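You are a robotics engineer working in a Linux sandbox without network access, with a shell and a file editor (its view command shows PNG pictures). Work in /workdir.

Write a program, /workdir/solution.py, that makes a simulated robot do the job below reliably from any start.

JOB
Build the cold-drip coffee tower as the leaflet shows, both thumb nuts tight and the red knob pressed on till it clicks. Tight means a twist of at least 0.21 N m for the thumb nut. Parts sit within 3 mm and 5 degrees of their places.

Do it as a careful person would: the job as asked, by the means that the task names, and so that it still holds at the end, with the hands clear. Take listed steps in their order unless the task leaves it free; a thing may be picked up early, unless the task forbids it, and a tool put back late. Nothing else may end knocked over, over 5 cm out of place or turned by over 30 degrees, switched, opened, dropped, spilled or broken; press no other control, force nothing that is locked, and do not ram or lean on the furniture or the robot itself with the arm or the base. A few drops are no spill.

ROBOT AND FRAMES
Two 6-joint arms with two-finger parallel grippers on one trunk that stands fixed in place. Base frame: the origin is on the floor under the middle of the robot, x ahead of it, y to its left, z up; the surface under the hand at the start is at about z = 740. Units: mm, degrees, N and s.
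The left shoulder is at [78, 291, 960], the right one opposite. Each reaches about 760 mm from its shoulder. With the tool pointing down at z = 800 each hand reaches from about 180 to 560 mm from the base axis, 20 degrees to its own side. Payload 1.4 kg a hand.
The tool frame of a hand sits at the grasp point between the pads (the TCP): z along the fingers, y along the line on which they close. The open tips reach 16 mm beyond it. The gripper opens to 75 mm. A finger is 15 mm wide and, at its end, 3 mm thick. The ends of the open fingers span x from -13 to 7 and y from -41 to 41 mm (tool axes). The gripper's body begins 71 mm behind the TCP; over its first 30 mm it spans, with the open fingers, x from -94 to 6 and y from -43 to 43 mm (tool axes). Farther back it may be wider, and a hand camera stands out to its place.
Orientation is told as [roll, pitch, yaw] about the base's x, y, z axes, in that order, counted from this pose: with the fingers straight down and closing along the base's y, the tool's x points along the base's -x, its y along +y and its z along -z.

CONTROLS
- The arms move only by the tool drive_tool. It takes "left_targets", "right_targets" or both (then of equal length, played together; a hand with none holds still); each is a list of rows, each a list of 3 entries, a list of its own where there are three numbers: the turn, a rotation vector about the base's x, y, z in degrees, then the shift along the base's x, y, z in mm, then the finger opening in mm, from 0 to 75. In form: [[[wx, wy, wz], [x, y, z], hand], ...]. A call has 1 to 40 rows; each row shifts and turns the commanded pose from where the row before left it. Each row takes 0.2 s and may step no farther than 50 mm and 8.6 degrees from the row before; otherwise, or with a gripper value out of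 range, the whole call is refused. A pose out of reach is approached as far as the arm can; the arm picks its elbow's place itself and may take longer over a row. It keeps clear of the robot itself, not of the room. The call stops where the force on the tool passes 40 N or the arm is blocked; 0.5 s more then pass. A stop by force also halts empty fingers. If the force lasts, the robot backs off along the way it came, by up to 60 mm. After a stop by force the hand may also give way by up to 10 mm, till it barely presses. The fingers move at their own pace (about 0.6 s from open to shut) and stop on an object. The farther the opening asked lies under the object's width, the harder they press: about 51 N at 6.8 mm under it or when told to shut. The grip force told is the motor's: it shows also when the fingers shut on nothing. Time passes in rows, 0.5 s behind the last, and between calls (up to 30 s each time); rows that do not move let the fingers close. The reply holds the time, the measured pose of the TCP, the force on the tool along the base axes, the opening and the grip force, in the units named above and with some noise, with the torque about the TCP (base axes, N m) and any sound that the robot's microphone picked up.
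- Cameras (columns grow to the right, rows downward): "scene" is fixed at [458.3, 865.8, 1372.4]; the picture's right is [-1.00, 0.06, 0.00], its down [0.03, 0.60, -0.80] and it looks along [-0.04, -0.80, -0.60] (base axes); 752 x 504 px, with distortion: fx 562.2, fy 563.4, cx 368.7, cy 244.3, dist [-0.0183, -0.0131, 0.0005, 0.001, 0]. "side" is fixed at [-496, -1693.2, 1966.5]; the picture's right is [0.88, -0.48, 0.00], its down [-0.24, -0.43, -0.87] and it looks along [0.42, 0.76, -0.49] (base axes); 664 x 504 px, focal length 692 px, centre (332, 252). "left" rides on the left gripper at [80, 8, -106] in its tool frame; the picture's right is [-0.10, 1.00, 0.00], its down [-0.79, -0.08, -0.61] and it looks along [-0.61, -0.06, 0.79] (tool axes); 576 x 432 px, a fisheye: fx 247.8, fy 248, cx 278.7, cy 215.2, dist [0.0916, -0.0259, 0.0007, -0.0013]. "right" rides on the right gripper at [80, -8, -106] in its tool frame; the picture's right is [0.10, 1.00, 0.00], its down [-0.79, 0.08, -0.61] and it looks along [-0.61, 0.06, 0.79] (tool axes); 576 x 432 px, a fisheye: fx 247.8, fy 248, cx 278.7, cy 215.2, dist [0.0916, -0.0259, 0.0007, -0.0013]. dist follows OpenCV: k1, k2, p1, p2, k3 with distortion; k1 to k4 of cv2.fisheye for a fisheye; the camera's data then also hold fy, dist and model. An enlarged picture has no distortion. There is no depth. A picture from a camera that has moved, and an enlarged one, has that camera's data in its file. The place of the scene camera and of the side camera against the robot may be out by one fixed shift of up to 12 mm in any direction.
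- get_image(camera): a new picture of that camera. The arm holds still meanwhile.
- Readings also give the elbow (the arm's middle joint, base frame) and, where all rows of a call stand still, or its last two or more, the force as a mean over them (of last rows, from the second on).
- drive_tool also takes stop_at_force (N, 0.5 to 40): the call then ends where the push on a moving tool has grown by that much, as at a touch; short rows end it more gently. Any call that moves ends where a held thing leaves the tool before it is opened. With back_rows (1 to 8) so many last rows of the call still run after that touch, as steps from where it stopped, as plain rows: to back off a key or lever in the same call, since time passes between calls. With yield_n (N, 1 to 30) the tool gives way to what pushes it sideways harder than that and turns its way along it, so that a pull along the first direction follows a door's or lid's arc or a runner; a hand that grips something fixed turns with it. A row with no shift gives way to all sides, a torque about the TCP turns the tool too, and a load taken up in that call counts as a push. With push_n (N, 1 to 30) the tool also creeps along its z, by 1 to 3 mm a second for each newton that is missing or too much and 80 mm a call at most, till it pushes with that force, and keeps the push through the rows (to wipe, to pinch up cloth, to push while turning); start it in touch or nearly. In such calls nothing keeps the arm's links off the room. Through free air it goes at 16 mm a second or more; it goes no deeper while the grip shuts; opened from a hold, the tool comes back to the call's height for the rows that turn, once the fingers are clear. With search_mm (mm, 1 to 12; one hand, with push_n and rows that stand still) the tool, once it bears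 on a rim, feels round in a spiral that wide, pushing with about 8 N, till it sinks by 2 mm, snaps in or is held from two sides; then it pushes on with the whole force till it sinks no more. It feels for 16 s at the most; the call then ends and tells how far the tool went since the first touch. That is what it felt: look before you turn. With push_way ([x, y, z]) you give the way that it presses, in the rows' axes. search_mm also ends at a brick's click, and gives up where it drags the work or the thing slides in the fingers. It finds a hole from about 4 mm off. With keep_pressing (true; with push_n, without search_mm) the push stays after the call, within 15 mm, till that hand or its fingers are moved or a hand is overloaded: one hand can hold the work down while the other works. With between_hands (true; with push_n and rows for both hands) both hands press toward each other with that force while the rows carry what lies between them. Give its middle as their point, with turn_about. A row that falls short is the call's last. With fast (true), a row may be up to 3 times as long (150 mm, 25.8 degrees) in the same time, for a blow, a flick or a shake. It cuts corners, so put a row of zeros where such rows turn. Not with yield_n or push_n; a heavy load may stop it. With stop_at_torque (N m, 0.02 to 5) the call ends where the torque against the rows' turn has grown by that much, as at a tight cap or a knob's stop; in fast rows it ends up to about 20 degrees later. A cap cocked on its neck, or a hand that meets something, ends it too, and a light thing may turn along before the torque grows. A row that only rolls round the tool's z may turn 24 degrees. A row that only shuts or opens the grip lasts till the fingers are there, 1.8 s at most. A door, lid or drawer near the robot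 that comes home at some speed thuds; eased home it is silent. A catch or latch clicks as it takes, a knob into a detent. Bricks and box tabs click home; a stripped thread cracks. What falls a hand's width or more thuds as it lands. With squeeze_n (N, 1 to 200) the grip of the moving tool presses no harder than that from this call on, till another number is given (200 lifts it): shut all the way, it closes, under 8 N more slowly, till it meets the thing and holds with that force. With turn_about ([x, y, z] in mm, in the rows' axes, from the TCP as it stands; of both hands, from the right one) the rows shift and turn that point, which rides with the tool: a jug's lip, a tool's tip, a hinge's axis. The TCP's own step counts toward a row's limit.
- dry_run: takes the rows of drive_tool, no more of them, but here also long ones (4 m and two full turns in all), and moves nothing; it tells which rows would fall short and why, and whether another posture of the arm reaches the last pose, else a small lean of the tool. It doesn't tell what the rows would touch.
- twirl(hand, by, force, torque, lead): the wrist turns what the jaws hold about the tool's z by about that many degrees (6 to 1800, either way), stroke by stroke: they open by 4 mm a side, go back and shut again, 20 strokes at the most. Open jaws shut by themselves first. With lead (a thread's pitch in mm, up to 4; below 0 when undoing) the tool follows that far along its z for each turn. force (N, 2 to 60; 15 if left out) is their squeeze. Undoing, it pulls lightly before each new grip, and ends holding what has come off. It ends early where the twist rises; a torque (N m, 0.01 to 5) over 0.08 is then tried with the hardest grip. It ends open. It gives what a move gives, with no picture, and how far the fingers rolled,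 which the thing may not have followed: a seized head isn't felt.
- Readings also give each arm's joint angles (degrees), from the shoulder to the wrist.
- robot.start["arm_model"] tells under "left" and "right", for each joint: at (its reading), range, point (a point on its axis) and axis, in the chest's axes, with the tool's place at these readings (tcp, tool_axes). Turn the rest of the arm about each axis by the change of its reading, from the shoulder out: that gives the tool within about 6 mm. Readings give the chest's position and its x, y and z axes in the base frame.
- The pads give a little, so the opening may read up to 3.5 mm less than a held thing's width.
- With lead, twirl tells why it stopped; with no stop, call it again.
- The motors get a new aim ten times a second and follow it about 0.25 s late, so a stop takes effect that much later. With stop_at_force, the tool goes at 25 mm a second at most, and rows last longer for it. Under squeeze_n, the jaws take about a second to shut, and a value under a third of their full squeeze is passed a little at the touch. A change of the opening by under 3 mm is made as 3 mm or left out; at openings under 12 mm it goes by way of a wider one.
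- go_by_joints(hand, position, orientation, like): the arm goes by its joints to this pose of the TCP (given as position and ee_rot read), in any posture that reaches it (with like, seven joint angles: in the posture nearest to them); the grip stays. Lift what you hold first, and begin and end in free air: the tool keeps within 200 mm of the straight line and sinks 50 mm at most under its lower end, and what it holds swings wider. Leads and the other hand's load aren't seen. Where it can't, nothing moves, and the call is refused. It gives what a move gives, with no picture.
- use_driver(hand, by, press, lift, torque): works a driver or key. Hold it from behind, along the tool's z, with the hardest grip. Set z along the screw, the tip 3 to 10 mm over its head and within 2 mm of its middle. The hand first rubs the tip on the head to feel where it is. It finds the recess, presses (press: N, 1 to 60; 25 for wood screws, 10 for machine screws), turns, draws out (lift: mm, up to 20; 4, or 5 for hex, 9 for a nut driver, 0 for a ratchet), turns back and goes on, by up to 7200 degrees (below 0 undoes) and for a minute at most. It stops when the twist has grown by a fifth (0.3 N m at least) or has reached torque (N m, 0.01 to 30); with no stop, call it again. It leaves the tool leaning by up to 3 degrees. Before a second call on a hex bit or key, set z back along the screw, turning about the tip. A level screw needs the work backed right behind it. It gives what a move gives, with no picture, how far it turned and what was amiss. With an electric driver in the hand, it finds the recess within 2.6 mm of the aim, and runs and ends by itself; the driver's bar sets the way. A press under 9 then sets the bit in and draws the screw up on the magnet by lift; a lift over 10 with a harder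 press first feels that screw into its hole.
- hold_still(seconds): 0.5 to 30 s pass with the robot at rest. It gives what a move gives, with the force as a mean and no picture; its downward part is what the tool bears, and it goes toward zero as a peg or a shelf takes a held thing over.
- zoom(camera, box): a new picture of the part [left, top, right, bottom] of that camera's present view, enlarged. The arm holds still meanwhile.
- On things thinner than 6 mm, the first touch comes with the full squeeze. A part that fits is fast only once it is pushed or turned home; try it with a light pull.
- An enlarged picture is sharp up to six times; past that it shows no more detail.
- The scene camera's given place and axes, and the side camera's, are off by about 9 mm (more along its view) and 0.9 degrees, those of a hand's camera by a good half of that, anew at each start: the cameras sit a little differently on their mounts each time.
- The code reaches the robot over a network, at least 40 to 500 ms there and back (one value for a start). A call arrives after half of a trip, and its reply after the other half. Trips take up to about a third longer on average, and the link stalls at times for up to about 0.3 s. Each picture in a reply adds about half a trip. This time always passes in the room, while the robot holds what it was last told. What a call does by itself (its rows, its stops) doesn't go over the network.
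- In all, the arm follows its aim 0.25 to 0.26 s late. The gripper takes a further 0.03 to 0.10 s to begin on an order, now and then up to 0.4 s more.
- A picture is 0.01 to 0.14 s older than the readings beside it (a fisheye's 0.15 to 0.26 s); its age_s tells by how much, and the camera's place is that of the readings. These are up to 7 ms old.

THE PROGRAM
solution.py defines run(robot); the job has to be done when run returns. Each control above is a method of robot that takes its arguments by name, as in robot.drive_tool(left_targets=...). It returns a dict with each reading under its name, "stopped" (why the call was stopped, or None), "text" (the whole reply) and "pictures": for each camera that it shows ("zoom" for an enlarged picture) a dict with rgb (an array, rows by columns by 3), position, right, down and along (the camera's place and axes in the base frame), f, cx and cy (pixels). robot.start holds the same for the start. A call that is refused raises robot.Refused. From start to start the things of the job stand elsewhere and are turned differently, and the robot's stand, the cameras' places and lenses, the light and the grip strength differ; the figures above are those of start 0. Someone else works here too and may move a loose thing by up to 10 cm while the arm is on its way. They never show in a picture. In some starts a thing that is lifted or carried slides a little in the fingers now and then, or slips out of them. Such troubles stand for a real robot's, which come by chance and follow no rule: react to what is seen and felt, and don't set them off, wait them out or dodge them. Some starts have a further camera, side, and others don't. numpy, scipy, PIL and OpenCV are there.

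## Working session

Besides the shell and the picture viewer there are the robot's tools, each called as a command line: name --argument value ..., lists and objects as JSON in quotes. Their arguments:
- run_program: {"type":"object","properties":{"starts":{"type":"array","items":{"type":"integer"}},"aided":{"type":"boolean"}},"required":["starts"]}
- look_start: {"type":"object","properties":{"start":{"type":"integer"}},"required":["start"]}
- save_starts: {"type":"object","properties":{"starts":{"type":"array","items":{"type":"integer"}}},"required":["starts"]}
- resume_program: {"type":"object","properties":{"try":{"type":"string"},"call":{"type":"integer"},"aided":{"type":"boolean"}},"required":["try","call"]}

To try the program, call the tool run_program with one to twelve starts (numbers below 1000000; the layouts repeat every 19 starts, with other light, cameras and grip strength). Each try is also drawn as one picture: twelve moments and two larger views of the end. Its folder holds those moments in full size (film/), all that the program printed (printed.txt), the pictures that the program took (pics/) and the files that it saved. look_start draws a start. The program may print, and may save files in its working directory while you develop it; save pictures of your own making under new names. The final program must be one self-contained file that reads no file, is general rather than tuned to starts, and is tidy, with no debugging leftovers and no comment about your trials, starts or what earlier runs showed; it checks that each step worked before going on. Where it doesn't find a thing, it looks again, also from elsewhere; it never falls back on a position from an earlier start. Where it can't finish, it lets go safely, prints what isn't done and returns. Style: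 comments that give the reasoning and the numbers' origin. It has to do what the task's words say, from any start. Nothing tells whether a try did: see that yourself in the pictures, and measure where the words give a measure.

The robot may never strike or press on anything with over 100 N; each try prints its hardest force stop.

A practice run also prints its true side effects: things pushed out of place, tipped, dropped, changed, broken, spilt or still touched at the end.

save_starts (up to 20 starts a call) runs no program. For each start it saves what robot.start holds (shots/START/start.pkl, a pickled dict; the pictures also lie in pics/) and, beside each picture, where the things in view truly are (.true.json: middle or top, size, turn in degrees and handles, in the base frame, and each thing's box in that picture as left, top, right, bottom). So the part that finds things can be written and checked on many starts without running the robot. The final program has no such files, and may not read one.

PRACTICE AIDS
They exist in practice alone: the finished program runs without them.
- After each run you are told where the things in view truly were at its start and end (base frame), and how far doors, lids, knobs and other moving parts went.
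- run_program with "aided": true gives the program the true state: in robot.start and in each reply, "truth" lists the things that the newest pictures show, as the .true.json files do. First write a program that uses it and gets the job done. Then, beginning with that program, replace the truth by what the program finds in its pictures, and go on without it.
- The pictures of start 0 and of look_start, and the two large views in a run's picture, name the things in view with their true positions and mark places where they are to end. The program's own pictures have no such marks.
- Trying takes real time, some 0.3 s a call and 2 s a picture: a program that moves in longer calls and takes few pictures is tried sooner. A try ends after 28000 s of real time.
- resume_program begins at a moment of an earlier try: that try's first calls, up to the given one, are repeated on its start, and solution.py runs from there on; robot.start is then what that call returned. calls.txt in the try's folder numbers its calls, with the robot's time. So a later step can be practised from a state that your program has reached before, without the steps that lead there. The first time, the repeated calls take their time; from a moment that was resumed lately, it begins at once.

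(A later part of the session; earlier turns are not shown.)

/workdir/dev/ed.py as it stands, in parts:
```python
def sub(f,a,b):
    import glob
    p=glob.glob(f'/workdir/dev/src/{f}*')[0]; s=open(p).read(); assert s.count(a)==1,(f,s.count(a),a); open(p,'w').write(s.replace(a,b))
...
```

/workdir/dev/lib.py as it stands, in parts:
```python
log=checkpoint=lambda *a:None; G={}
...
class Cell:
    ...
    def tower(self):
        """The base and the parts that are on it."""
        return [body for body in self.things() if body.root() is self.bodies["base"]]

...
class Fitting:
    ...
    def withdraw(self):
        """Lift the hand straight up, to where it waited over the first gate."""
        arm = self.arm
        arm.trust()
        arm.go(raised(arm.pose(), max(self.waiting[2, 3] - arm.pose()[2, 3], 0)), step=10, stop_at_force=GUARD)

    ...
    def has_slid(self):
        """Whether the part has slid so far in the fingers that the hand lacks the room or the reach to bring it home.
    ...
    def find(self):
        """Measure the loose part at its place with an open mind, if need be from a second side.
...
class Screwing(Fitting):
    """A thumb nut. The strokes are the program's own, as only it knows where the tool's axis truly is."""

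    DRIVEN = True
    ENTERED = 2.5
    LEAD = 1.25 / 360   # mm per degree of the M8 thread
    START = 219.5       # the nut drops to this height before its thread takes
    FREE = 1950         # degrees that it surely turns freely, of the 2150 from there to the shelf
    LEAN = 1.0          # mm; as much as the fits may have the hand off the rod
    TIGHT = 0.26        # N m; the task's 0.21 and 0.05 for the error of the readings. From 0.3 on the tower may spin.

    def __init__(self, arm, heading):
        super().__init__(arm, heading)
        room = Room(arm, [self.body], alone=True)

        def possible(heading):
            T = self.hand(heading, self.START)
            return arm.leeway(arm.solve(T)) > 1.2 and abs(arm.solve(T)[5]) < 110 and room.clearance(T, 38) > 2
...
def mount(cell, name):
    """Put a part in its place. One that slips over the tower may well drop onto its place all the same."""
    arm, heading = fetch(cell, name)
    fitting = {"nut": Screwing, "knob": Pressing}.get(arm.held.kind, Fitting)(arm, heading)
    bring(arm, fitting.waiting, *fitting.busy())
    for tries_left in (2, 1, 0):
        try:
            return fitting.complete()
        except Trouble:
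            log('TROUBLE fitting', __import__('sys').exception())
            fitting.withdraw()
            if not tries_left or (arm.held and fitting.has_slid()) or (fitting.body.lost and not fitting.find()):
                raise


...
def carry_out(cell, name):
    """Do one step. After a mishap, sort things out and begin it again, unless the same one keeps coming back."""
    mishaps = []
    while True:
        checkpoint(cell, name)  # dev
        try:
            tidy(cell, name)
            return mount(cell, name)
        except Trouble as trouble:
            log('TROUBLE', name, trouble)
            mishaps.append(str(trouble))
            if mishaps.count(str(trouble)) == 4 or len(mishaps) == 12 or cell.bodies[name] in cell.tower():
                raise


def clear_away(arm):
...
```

```bash
cd /workdir/dev; cat > /tmp/e.py <<'E'
from ed import *
sub('80_tower','''    LEAN = 1.0          # mm; as much as the fits may have the hand off the rod
''','''    LEAN = 2            # mm; twice as much as the fits may have the hand off the rod
''')
sub('80_tower','''        except Trouble:
            log('TROUBLE fitting', __import__('sys').exception())
            fitting.withdraw()
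            if not tries_left or (arm.held and fitting.has_slid()) or (fitting.body.lost and not fitting.find()):
                raise
''','''        except Trouble as trouble:
            log('TROUBLE fitting', trouble)
            fitting.withdraw()
            if not tries_left or (arm.held and fitting.has_slid()) or (fitting.body.lost and not fitting.find()):
                raise
            print(f"Going on after a mishap: {trouble}.")
''')
sub('80_tower','''or cell.bodies[name] in cell.tower():
                raise
''','''or cell.bodies[name] in cell.tower():
                raise
            print(f"Beginning the step again after a mishap: {trouble}.")
''')
E
PYTHONPATH=. python3 /tmp/e.py; python3 build.py; cat src/00_head.py src/72_looking.py src/75_hands.py
```

```text
"""Build the cold-drip coffee tower in the order of its leaflet."""
import collections
import contextlib
import copy
import functools
import itertools

import cv2
import numpy as np
from scipy.sparse.csgraph import dijkstra
from scipy.spatial import ConvexHull
from scipy.spatial.distance import cdist

TABLE = 740.0       # height of the work top, from the task
OPEN = 75.0         # the gripper's widest opening


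class Trouble(Exception):
    """A step did not work out."""

# ---------------------------------------------------------------------------
# Getting about, and looking
# ---------------------------------------------------------------------------

def park(arm):
    """Take the arm high up on its own side."""
    for margin in (18, 8):
        for x, y, z in ((290, 400, 1040), (260, 450, 1050), (380, 420, 1060), (300, 300, 1100)):
            place = np.array([x, arm.sign * y, z])
            T = pose(place, attitude(arm.bearing(place), 30))
            if gap(arm.pose(), T)[0] < 30 or (Room(arm).rate([T]) > 15 and arm.cell.travel(arm, T, margin)):
                return


def bring(arm, T, *later):
    """Take the arm to T, slowly if the way is narrow. The other arm makes way for that, and for the later poses."""
    other = arm.cell.other(arm)
    if min(ball_gap(arm.balls(each), other.balls()) for each in (T, *later)) < 15:
        park(other)
    if not arm.cell.travel(arm, T):
        park(other)
        if not any(arm.cell.travel(arm, T, margin) for margin in (18, 10, 5)):
            raise Trouble(f"the {arm.side} arm finds no way")


def watch(arm, points, busy=(), first=None, distances=(210, 280, 360), dips=(12, 28, 45), blocked=1):
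    """Take the arm to where its camera has a clear view of the points. Returns whether it got there.

    The other hand will pass through the busy poses. A camera tells little along its line of sight,
    so if a first one looks from a given place, this one should look across that line. At most the
    share blocked of the points may be hidden.
    """
    cell, target = arm.cell, points.mean(axis=0)
    worker, room = cell.other(arm), Room(arm)
    room.balls = np.vstack([room.balls] + [worker.balls(T) for T in busy])
    poses = [arm.vantage(target, arm.bearing(target) + turn, dip, distance)
             for turn in range(-60, 61, 15) for dip in dips for distance in distances]
    here, options = arm.pose(), []
    for T in [here] * bool(busy) + poses:
        camera = T @ arm.camera.relative()
        eye, angles = camera[:3, 3], arm.solve(T)
        # The fingers fill the view from 30 degrees off the tool's z on.
        local = (target - eye) @ T[:3, :3]
        if arm.leeway(angles) > 6 and -0.5 < local[0] / local[2] < 0.1 and abs(local[1]) < 0.4 * local[2]:
            along = 1 if first is None else unit((target - first)[:2]) @ unit((target - eye)[:2])
            score = 5 * np.sqrt(1.001 - along ** 2) - np.linalg.norm(target - eye) / 70 - abs(angles[4]) / 60
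            hidden = cell.hidden(points, eye, arm, planned=True).mean()
            options += [(score - 10 * hidden + 0.7 * (T is here), T)] * bool(hidden <= blocked)
    options = (T for _, T in sorted(options, key=lambda option: -option[0]) if room.clearance(T) > 14)
    options = list(itertools.islice(options, 4))
    return any(T is here or cell.travel(arm, T, margin) for margin in (18, 9) for T in options)


def look(cell, points, **ranges):
    """An enlarged view of the points by the nearer hand, or else by the other; None if neither gets one."""
    for arm in sorted(cell.arms, key=lambda arm: -arm.sign * points[:, 1].mean()):
        park(cell.other(arm))
        if watch(arm, points, blocked=0.6, **ranges):
            return cell.closeup(arm, points)
    return None


def confirm(arm, body, doubt=3):
    """Measure afresh a thing that the hand is close to. Returns False if it is not about there."""
    doubts = [functools.partial(body.root().doubt, shift, shift / 2) for shift in (doubt, 10)]
    return arm.cell.remeasure(arm.cell.closeup(arm, body.bounds(15)), body, doubts, 0.55)


def measure_held(view, body, doubt):
    """Measure a held part. Carrying lets it slide in the fingers by some millimetres and degrees at times."""
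    doubts = [functools.partial(body.doubt_grip, shift, 1.5 * shift) for shift in (doubt, 5, 10)]
    return body.parent.cell.remeasure(view, body, doubts, 0.42)


def grounds(cell, body, view, centre, reach, pitch):
    """A grid of the points round the centre on which the body could rest in sight: on the top, or on a slab."""
    line = np.arange(-reach, reach + 1, pitch)
    grid = centre[:2] + np.stack(np.meshgrid(line, line), axis=-1).reshape(-1, 2)
    others = [other for other in cell.things() if other is not body and other.kind != "leaflet"]
    free = np.all([other.distance(grid) > 0 for other in others if not other.shape.slab], axis=0)
    free &= cell.on_top(grid, 8)        # the top's edge and the floor's planks would pass for a lying rod
    if body.kind != "leaflet":      # nothing gets on or behind the leaflet, whose pictures pass for many things
        ahead, aside = ((grid - cell.bodies["leaflet"].pose()[:2, 3]) @ cell.bodies["leaflet"].pose()[:2, :2]).T
        free &= (ahead < 5) | (np.abs(aside) > 210)
    layers = [(free & (other.distance(grid) == 0), other.pose()[2, 3] + other.shape.slab[2])
              for other in others if other.shape.slab]
    layers.append((free & ~np.any([mask for mask, _ in layers], axis=0), TABLE))
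    points = np.vstack([np.pad(grid[mask], ((0, 0), (0, 1)), constant_values=z) for mask, z in layers])
    camera, tops = view.camera.pose(), points + (0, 0, min(body.shape.height, 2 * body.shape.radius) - 1)
    shown = view.lens.shows(carry(inverse(camera), points), 12)
    return points[shown & ~cell.hidden(tops, camera[:3, 3], view.camera.parent, body)]


def blank_known(cell, view):
    """Wipe from the view the edges within 4 mm of those of the known things, which could pass for a lost one.

    The leaflet's print is only dimmed, as a part may show in front of it.
    """
    back, weights = inverse(view.camera.pose()), np.ones(view.field.shape[:2], np.float32)

    def paint(T, points, radius, weight):
        points = carry(back @ T, points)
        for point in points[view.lens.shows(points, -20)]:
            size = int(radius * view.lens.focal[0] / np.linalg.norm(point))
            cv2.circle(weights, view.lens.pixels(point).astype(int), size, weight, -1)

    foot = np.linspace((0, -210, 0), (0, 210, 0), 60)
    face = [foot + (x, 0, z) for x, z in np.linspace((0, 0), LEAFLET_TOP, 42)]
    paint(cell.bodies["leaflet"].pose(), np.vstack(face), 6, 0.5)
    paint(cell.bodies["leaflet"].pose(), foot, 8, 0)
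    for body in cell.things():
        paint(body.pose(), body.shape.edges(inverse(back @ body.pose())[:3, 3], 3)[0], 4, 0)
    view.field *= weights[..., None]


def sightings(cell, body, view, centre, reach, pitch, slanted=False):
    """For each way in which the body can rest, its two likeliest poses near the centre: as score and pose, best first.

    The score is the agreement of its edges with the picture's, times the likeness of its colour.
    """
    shape = body.shape
    back, wood, places = inverse(view.camera.pose()), wood_tint(view), grounds(cell, body, view, centre, reach, pitch)
    if wood is None or len(places) == 0:
        return []
    origins, tints = carry(back, places).astype(np.float32)[:, None], tint(view.image()) - wood
    blur = 0.7 * pitch * view.lens.focal[0] / np.linalg.norm(carry(back, centre))

    def drawn(T, points):
        return view.lens.pixels(origins + (carry(T, points) @ back[:3, :3].T).astype(np.float32))

    def rate(T):
        seen = back @ shifted(T, (*centre[:2], TABLE))
        _, rings, colour, spread = LYING_CARAFE if shape.shown(T) is SHAPES["carafe"].lying else SIGNS[body.kind]
        marks = np.vstack([ring(*each, count=8) for each in rings])
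        points, ways = shape.shown(T).edges(inverse(seen)[:3, 3], 3 + shape.extent / 10)
        scores = np.maximum(view.agreement(drawn(T, points), view.draw(seen, points, ways)[1], blur), 0).mean(axis=1)
        # Light falls differently on a fallen part, so its colour may stray farther than the signs allow.
        scores *= likeness(sample(tints, drawn(T, marks)).mean(axis=1), colour, 1.5 * np.array(spread))
        if body.kind == "valve":        # only its black tip tells which way round it lies
            foot, top = sample(tints, drawn(T, [(0, 0, 6), (0, 0, 92)]))[..., 0].T
            scores *= 1 + np.clip(top - foot, -0.3, 0.3)
        return scores

    found = []
    for lean, spin in shape.slants if slanted else [(lean, 0) for lean in shape.leans]:
        span = 180 if (shape.slab or body.kind in ("long", "short")) and not slanted else 360
        yaws = np.arange(0, span, min(100 * pitch / shape.extent, 15)) if lean % 180 or shape.slab else (0,)
        poses = [upright(0, 0, yaw, 0) @ shape.resting(lean, spin) for yaw in yaws]
        scores = np.array([rate(T) for T in poses])
        for _ in range(2):
            turn, place = np.unravel_index(scores.argmax(), scores.shape)
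            found.append((scores[turn, place], shifted(poses[turn], places[place])))
            # From one side, a part on a slab looks much like one on the top behind it, so each level gets its turn.
            scores[:, np.linalg.norm((places - places[place]) * (1, 1, 5), axis=1) < 30] = 0
    return sorted(found, key=lambda each: -each[0])


def slanting(body):
    return min(abs(lean - lean_of(body.pose())) for lean in body.shape.leans) > 0.5


def suppose(body, T, shift):
    """Put the body at a sighting, with doubts that reach half way to the next lean that was tried."""
    body.put(None, T, np.zeros(6))
    body.doubt(shift, *((2 * shift, 3, 6) if slanting(body) else
                        (2 * shift, 1.5, 4) if body.fallen() else (shift, 0.3, 0.3)))


def examine(cell, body, T):
    """Look at a sighting from close by and from two sides, and put the body there if it fits the views."""
    suppose(body, T, 3)
    centre, points, views, poses, eye = body.middle(), body.bounds(25), [], [], None
    others = [other for other in cell.things() if other is not body and other.kind != "leaflet"]
    propped = body.name in STEPS and any(other.distance(centre[:2]) < body.shape.extent for other in others)
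    for _ in range(2):
        view = look(cell, points, first=eye, distances=(230, 280, 340), dips=(32, 45))
        if view:
            eye = view.camera.pose()[:3, 3]
            found = sightings(cell, body, view, centre, 30, 1.5)
            found += sightings(cell, body, view, centre, 30, 2.5, slanted=True)[:5] if propped else []
            poses += [T for score, T in found if score > 0.12]
            views.append(view)
    checkpoint(cell, 'examine', (body, views, centre))  # dev
    # A lying part's boldest piece looks the same either way round, so it is also tried end for end about that.
    poses += [nudged(T, (0, 0, 2 * body.shape.tubes[0].middle, 180, 0, 0)) for T in poses if round(lean_of(T)) == 90]
    poses = [T for T in poses if all(gap(other.pose(), T)[0] > 16 for other in others if other.kind == body.kind)]

    def rating(T):
        """Of two poses that both fit, the one that explains more edges is the true one.

        A slant needs something to lean on, and has to fit better, as it is freer.
        """
        suppose(body, T, 2.5)
        if slanting(body) and all(ball_gap(body.balls(), other.balls()) > 10 for other in others):
            return 0
        fits = [cell.compare(view, body) for view in views]
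        log('examine', body.name, T[:3, 3], round(lean_of(T)), [fit and (round(fit.quality, 2), fit.count, round(fit.share, 1), round(fit.surprise, 1)) for fit in fits])
        if not all(fit and fit.share > 0.4 and fit.surprise < 4 for fit in fits):
            return 0
        count = sum(fit.count for fit in fits)
        quality = sum(fit.count * fit.quality for fit in fits) / count - 0.06 * slanting(body)
        return count * (quality - 0.5) * (quality > 0.6)

    reads = {arm: arm.read for arm in cell.arms}
    best, T = max(((rating(T), T) for T in poses), key=lambda each: each[0], default=(0, T))
    suppose(body, T, 2.5)
    seen = best > 0 and any([cell.measure(view, body, least=0.55) for view in views])
    cell.recall(reads)
    if not seen:
        body.lose()
    return seen


def seek(cell, body):
    """Look for a lost thing round its last known place, from two sides, and then all over the top.

    Clear sightings are examined at once, and faint ones when nothing better has turned up.
    """
    last, pending, tried = body.pose()[:2, 3], [], []
    spots = [np.array([x, y]) for x in (290, 480, 650) for y in (-490, -300, -100, 100, 300, 490)]
    spots = sorted((spot for spot in spots if cell.on_top(spot, -90)), key=lambda spot: np.linalg.norm(spot - last))
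    for count, spot in enumerate([last, last, *spots]):
        centre = np.r_[spot, TABLE + body.shape.height / 2]
        view = look(cell, ring(140, 0) + centre, distances=(330, 400), dips=(45, 55) if count % 2 else (60, 70))
        checkpoint(cell, 'seek', (body, view, centre))  # dev
        if view:
            blank_known(cell, view)
            pending = sorted(pending + sightings(cell, body, view, centre, 130, 3), key=lambda each: -each[0])
        least = 0.12 if count in (1, len(spots) + 1) else 0.22
        for score, T in pending[:4 * (count + 1)]:
            middle = carry(T, (0, 0, body.shape.height / 2))
            if score > least and all(np.linalg.norm((middle - place)[:2]) > 22 for place in tried):
                log('sighting', body.name, T[:3, 3], round(lean_of(T)), round(score, 2))
                tried.append(middle)
                if examine(cell, body, T):
                    log('found', body.name, body.middle(), round(lean_of(body.pose())))
                    return
    raise Trouble(f"the {body} is not to be found")
# ---------------------------------------------------------------------------
# Taking and setting down
# ---------------------------------------------------------------------------

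SQUEEZE = 40    # N; ample for parts of 100 g at most
HARDEST = 200   # lifts the limit on the squeeze
GUARD = 14      # N; a careful move ends at this push, which is just over the joints' friction


def grasp(arm, body, grip, hold, way):
    """Close in on a part and grip it. hold is the tool's pose in the part's axes, and way leads there from the hand."""
    def off(distance):
        return shifted(body.pose() @ hold, -distance * unit(way))

    def give_up(reason):
        arm.jaws(gaping(grip))
        arm.trust()
        arm.go(start)
        if not isinstance(body.parent, Arm):
            body.lose()
        raise Trouble(reason)

    start, planned = arm.pose(), body.pose()
    arm.jaws(gaping(grip))
    if not confirm(arm, body):
        give_up(f"the {body} is not where it was")
    if gap(planned, body.pose())[0] > 20:
        raise Trouble(f"the {body} has been moved")
    arm.settle(off(np.linalg.norm(way)), within=3)
    arm.trust()
    stopped = arm.go(off(8), stop_at_force=GUARD)["stopped"]
    # A free hand droops by a centimetre and then settles within 5 mm. One that stays farther off rests on something.
    if stopped or not confirm(arm, body, 1) or gap(arm.pose(), off(8))[0] > 20 or arm.settle(off(8)) > 7:
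        give_up(f"the fingers did not get round the {body}")
    for _ in range(3):
        miss = off(0)[:3, 3] - arm.pose()[:3, 3]
        log('take miss', miss)
        if np.linalg.norm(miss) < 1.2:
            break
        arm.nudge(miss)
    slip = twist_between(arm.pose(), off(0))
    arm.grip = grip
    arm.jaws(0, squeeze_n=SQUEEZE)
    log('closed', arm.width, slip)
    if not arm.holds():
        give_up(f"the fingers did not close well on the {body}")
    # The jaws centre the part and square it, so only the error in the plane of the pads remains.
    arm.held = body
    body.put(arm, nudged(np.eye(4), slip * (1, 0, 1, 0, 1, 0)) @ inverse(hold), [0.25, 0.25, 0.25, 0.4, 0.4, 0.4])
    body.doubt_grip(1, 1.5)


def take(arm, body, grip, heading, footing=None):
    """Grip a part from above and lift it clear. A grip that is meant for a fallen part goes by a footing."""
    T, lift = grip.tool(body.pose() if footing is None else footing, heading), lift_of(body, grip)
    hold = inverse(body.pose()) @ T
    arm.opening = min(arm.opening, gaping(grip))        # the room at the part was rated for no wider a hand
    bring(arm, grip.lifted(T, lift), T)
    grasp(arm, body, grip, hold, (T - grip.lifted(T, lift))[:3, 3])
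    arm.trust()
    arm.go(grip.lifted(arm.pose(), lift), step=10)


def check_grip(arm):
    """Measure how the carried part now lies in the fingers."""
    if not measure_held(arm.cell.closeup(arm, arm.held.bounds(15)), arm.held, 3):
        raise Trouble(f"the {arm.held} is not as it should be in the fingers")


def release(arm, parent, rest, sigma, rise):
    """Open by a little, leave the part at this rest, and lift the hand off the way it came down."""
    body, arm.held = arm.held, None
    arm.jaws(min(OPEN, arm.grip.width + (4 if body.kind == "carafe" else 7)))      # the rods leave little room
    body.put(parent, rest, sigma)
    arm.trust()
    arm.go(arm.grip.lifted(arm.pose(), rise), step=10, rest=0)


def set_down(arm, goal, heading):
    """Stand the held part on the table."""
    body, lift = arm.held, lift_of(arm.held, arm.grip)

    def over(height):
        return arm.grip.lifted(arm.placing(goal, heading), height)

    bring(arm, over(lift), over(0))
    measure_held(arm.cell.closeup(arm, body.bounds(15)), body, 3)
    arm.settle(over(lift), within=3)
    arm.trust()
    if not arm.go(over(8), step=12, stop_at_force=GUARD)["stopped"]:
        arm.settle(over(8))
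        arm.nudge((0, 0, -11), stop_at_force=6)
    log('set down at', body.pose()[:3, 3], lean_of(body.pose()))
    T = body.pose()
    release(arm, None, upright(*T[:2, 3], yaw_of(T)), ON_TABLE * 2, lift)
    if not confirm(arm, body):
        body.lose()
        raise Trouble(f"the {body} does not stand where it was put")


def put_aside(arm):
    """Stand the held part on a free spot, where it can be gripped afresh."""
    body, grip = arm.held, arm.grip
    room = Room(arm, [body], alone=True)
    for goal in free_spots(arm.cell, body, (420, arm.sign * 120), ()):
        heading = stance(room, grip, goal, lift_of(body, grip), gaping(grip))[1]
        if heading is not None:
            return set_down(arm, goal, heading)
    raise Trouble(f"there is no room to put the {body} down")


def lay_down(arm):
    """Put a fallen part down as it was taken, but on a free spot, where there is room for a better hold."""
    body, grip = arm.held, arm.grip._replace(turn=None)
    room = Room(arm, [body], alone=True)
    for spot in free_spots(arm.cell, body, (420, arm.sign * 120), ()):
        heading = stance(room, grip, spot, 60, gaping(grip))[1]
        if heading is not None:
            T = grip.tool(spot, heading)
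            balls = body.balls(T @ body.relative())
            if ball_gap(balls, room.balls) > 15:
                T = raised(T, max(TABLE - min(balls[:, 2] - balls[:, 3]), 0))       # it may have slid in the fingers
                bring(arm, raised(T, 60), T)
                arm.settle(raised(T, 60), within=3)
                arm.trust()
                arm.go(raised(T, 2), step=10, stop_at_force=6)
                release(arm, None, body.pose(), ON_TABLE, 60)
                return body.lose()


def hand_over(giver):
    """Pass the held part to the other hand, which takes it by a usual grip."""
    cell, body, taker = giver.cell, giver.held, giver.cell.other(giver)
    park(taker)
    check_grip(giver)
    if (found := meeting(giver)) is None:
        lay_down(giver)
        raise Trouble(f"the hands find no way to pass the {body}")
    T, grip, hold = found
    log('meeting', T[:3, 3], giver.solve(T), grip, taker.solve(T @ body.relative() @ hold))
    bring(giver, T)
    check_grip(giver)
    taker.jaws(gaping(grip))
    taking = body.pose() @ hold
    if not any(cell.travel(taker, taking @ STANDOFF, margin) for margin in (18, 8)):
        raise Trouble(f"the {taker.side} arm finds no way")
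    grasp(taker, body, grip, hold, (taking - taking @ STANDOFF)[:3, 3])
    giver.held = None
    giver.jaws(min(OPEN, giver.grip.width + 8))
    giver.trust()
    giver.go(giver.pose() @ STANDOFF, step=8)
    check_grip(taker)


def pick_up(cell, body):
    """Stand a fallen part up by a usual grip, or take it as it lies, so that the other hand can get such a grip.

    A hold nearer to one end leaves more room for the other hand. Where something is in the way, the hand rolls aside.
    """
    if relocate(cell, body):
        return
    T, waist = body.pose(), body.shape.waist
    for roll in (0, 18, -18, 35, -35):
        choices = []
        for share in (0, 0.25, -0.25):
            options, along = [], share * (waist.z1 - waist.z0)
            footing = nudged(T, (0, 0, along, 0, 0, roll)) @ inverse(T) @ body.footing()
            for arm, grip in itertools.product(cell.arms, fallen_grips(body)):
                room = Room(arm, [body], alone=True)
                for heading in grip.headings(footing):
                    score, _ = stance(room, grip, footing, lift_of(body, grip), gaping(grip), [heading])
                    options += [(score - 4 * abs(share), arm, grip, heading)] * bool(np.isfinite(score))
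            for score, arm, grip, heading in sorted(options, key=lambda option: -option[0])[:8]:
                for margin, _, _ in second_holds(grip, inverse(grip.tool(footing, heading)) @ T, body)[:1]:
                    log('option', roll, share, arm.side, grip.tilt, heading, round(score, 1), round(margin, 1))
                    choices.append((score + 1.5 * margin, arm, body, grip, heading, footing))
        if choices:
            log('pick up', body.name, roll, max(choices, key=lambda choice: choice[0])[3:5])
            return take(*max(choices, key=lambda choice: choice[0])[1:])
    make_room(cell, body)


def relocate(cell, body, avoid=(), finish=None):
    """Move a part to a free spot. Returns False if there is no way to."""
    plan, goal = fetch_plan(Planner(cell, body), avoid, finish)
    if plan is None:
        return False
    log('relocate', body.name, body.pose()[:2, 3], goal[:2, 3], yaw_of(goal), plan.score, plan.arm.side, plan[2:])
    take(plan.arm, body, plan.grip, plan.take)
    set_down(plan.arm, goal, plan.give)
    return True


def make_room(cell, body):
    """For a part that no hand can get at: move a loose one from beside it, the nearest that can be moved."""
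    points = body.balls()[:, :2]
    loose = [other for other in cell.things() if other.name in STEPS and other.kind != "valve"
             and other is not body and other not in cell.tower() and not other.fallen()]
    gaps = {other: other.distance(points).min() for other in loose}
    around = [upright(*body.middle()[:2], yaw) for yaw in (0, 60, 120)]     # keeps 100 mm round it free
    if not any(relocate(cell, other, around) for other in sorted(loose, key=gaps.get) if gaps[other] < 70):
        raise Trouble(f"the {body} is out of reach")


# ---------------------------------------------------------------------------
# Bringing the base to its site
# ---------------------------------------------------------------------------

def at_site(cell):
    T = cell.bodies["base"].pose()
    return (np.abs(T[:2, 3] - cell.site[:2, 3]) < 12).all() and abs(wrapped(yaw_of(T) - yaw_of(cell.site), 180)) < 6


def skim(cell, holds):
    """Carry the gripped base along these tool poses, 6 mm over the top so that it cannot fall, and stand it down.

    Its weight bends the soft wrists, which would swing the slab by up to 30 mm. So the aims lead
    by what the readings show to be missing, till the top takes the weight again.
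    """
    ways, leads = {}, {arm: 0 for arm in cell.arms}
    for arm, poses in holds.items():
        arm.trust()
        offset = arm.angles - arm.solve(poses[0])       # how the grip differs from the plan; it fades on the way
        ways[arm] = np.array([arm.solve(raised(T, 6)) for T in poses]) + np.linspace(offset, 0, len(poses))
    for _ in range(4):
        cell.drive({arm: between(arm.aim, arm.chain.tool(way[0] + leads[arm]), 5, 3) for arm, way in ways.items()})
        leads = {arm: leads[arm] + way[0] - arm.angles for arm, way in ways.items()}
        log('lead', [(twist_between(arm.chain.tool(way[0]), arm.read), arm.force) for arm, way in ways.items()])
    cell.drive({arm: [arm.chain.tool(angles + leads[arm]) for angles in way] for arm, way in ways.items()})
    log('carried', leads.values(), [twist_between(arm.chain.tool(way[-1]), arm.read) for arm, way in ways.items()])
    cell.drive({arm: arm.line(poses[-1], 3) for arm, poses in holds.items()})
    log('stood', [twist_between(poses[-1], arm.pose()) for arm, poses in holds.items()])


def move_base(cell):
    """Clear the base's way, take it by both rods and carry it to its site."""
    base = cell.bodies["base"]
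    while (found := base_way(cell))[1]:
        way, parts = found
        if not any(relocate(cell, body, way) for body in sorted(parts, key=lambda body: -body.shape.height)):
            make_room(cell, parts[0])
    holds = rod_holds(cell, found[0])
    if holds is None:
        raise Trouble("the base is out of reach")

    def both(poses, **options):
        for arm in cell.arms:
            arm.trust()
        return cell.drive({arm: [arm.chain.tool(arm.solve(T)) for T in poses(arm)] for arm in cell.arms}, **options)

    def behind(T):
        """30 mm back from the rod, level."""
        return shifted(T, -30 * unit(T[:3, 2] * (1, 1, 0)))

    def confirm_base(doubt):
        if not any([confirm(arm, base, doubt) for arm in cell.arms]):
            base.lose()
            raise Trouble("the base is not where it was")

    planned = base.pose()
    for arm in cell.arms:
        arm.opening = 34
        bring(arm, behind(holds[arm][0]))
    confirm_base(3)
    if gap(planned, base.pose())[0] > 15:
        raise Trouble("the base has been moved")
    change = base.pose() @ inverse(planned)
    for _ in range(2):
        both(lambda arm: between(arm.pose(), change @ holds[arm][0], 10, 6))
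    for arm in cell.arms:
        cell.measure(cell.closeup(arm, carry(arm.pose(), ring(40, 0))), base)
    change = base.pose() @ inverse(planned)
    for arm in cell.arms:
        arm.settle(change @ holds[arm][0])
        arm.opening = 0
    cell.drive({arm: [arm.aim] for arm in cell.arms}, rest=6, squeeze_n=20)
    log('rods', [arm.width for arm in cell.arms])
    if all(3 < arm.width < 11 for arm in cell.arms):
        skim(cell, holds)
        rods = [carry(arm.pose(), PADS)[:2] for arm in cell.arms]
        x, y = rods[0] - rods[1]
        log('moved', rods, [arm.width for arm in cell.arms])
        base.put(None, upright(*np.mean(rods, axis=0), np.degrees(np.arctan2(y, x))), ON_TABLE * (4, 4, 1, 1, 1, 3))
    for arm in cell.arms:
        arm.opening = 34
    cell.drive({arm: [arm.aim] for arm in cell.arms})
    both(lambda arm: between(arm.pose(), behind(arm.pose()), 10, 6))
    confirm_base(1)
    if not at_site(cell):
        raise Trouble("the base is not at its site")
```

```bash
cd /workdir; cat dev/build.py | head -40; python3 dev/build.py final; cp solution.py dev/sol_v2.py; rm -rf dev/src_v2; cp -r dev/src dev/src_v2; wc -l solution.py; awk 'length>120{print FILENAME": "FNR": "length}' solution.py; grep -n "log(\|checkpoint\|# dev\|open(" solution.py; python3 -m pyflakes solution.py 2>&1 | head; python3 -c "import ast;ast.parse(open('solution.py').read());import solution;print('ok')"; sed -n '/def stroke/,/def let_go/p' solution.py
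```

```text
"""build.py: dev/lib.py (with log lines);  build.py final: also solution.py without them"""
import glob,sys,re
src=''.join(open(f).read().rstrip()+'\n\n\n' for f in sorted(glob.glob('/workdir/dev/src/*.py'))).rstrip()+'\n'
open('/workdir/dev/lib.py','w').write('log=checkpoint=lambda *a:None; G={}\n'+src)
if len(sys.argv)>1:
    out=[l for l in src.split('\n') if not re.match(r'\s*log\(',l) and not l.endswith('# dev')]
    open('/workdir/solution.py','w').write('\n'.join(out))
2891 solution.py
707:        return blurred(np.log(self.rgb.astype(np.float32) + 16), 0.8)
python3.13: No module named pyflakes
ok
    def stroke(self, squeeze, step, patience):
        """Grip and turn by steps, for so many of them once the twist has come up. Returns whether it did."""
        arm, end, twists = self.arm, 0, [0]
        arm.jaws(0, squeeze_n=squeeze)
        if not arm.holds():
            arm.jaws(38)
            self.body.lose()
            raise Trouble("the nut is not on its rod")
        # A pull of 2 N outward puts the tower's weight on its two near feet, and it then spins at half the twist.
        # So the tightening hand leans inward. It also rests longer, till the wrist's own friction has died away.
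        inward = unit(self.base.pose()[:3, 3] - self.axis(0))
        press, rest = (self.LEAN * inward - (0, 0, 2.5), 8) if squeeze == HARDEST else ((0, 0, -1), 3)
        # A twist that falls again means that the pads slip or the tower spins.
        while end < self.span and patience and twists[-1] > max(twists) - 0.1:
            last, end = end, min(end + step, self.span)
            if not self.sweep(last, end, press, rest):
                break
            twists.append(arm.twist - np.median(self.drag))
            if max(twists) < 0.1:
                self.drag.append(arm.twist)
                continue
            patience -= 1
            if squeeze == HARDEST:
                self.twists.append(twists[-1])
                if self.tight():
                    break
        self.go_back(end, end)
        return max(twists) > 0.1

    def seat(self):
        """Run the nut down and tighten it. On the shelf, its twist grows by 0.017 N m per degree."""
        self.arm.nudge((0, 0, min(self.START - 1 - self.height(), 0)), self.foot(), stop_at_force=6)
        self.post(ROD_TOP, [self.hand(self.first - turn, self.START) for turn in np.linspace(0, self.span, 6)])
        self.go_back(self.first - self.heading, 0)
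        while self.turned < 1.6 * self.FREE:
            # Pads that slip on a seated nut soon walk off it, so the steps are short where it may be home.
            near = self.turned + self.span > self.FREE or self.height() - self.span * self.LEAD < self.step.foot + 1
            if self.stroke(SQUEEZE, 20 if near else self.span, 1) and near:
                break
        for _ in range(5):
            self.stroke(HARDEST, 4, 6)
            if self.tight():
                return
        raise Trouble("the nut does not come tight")

    def let_go(self):
```

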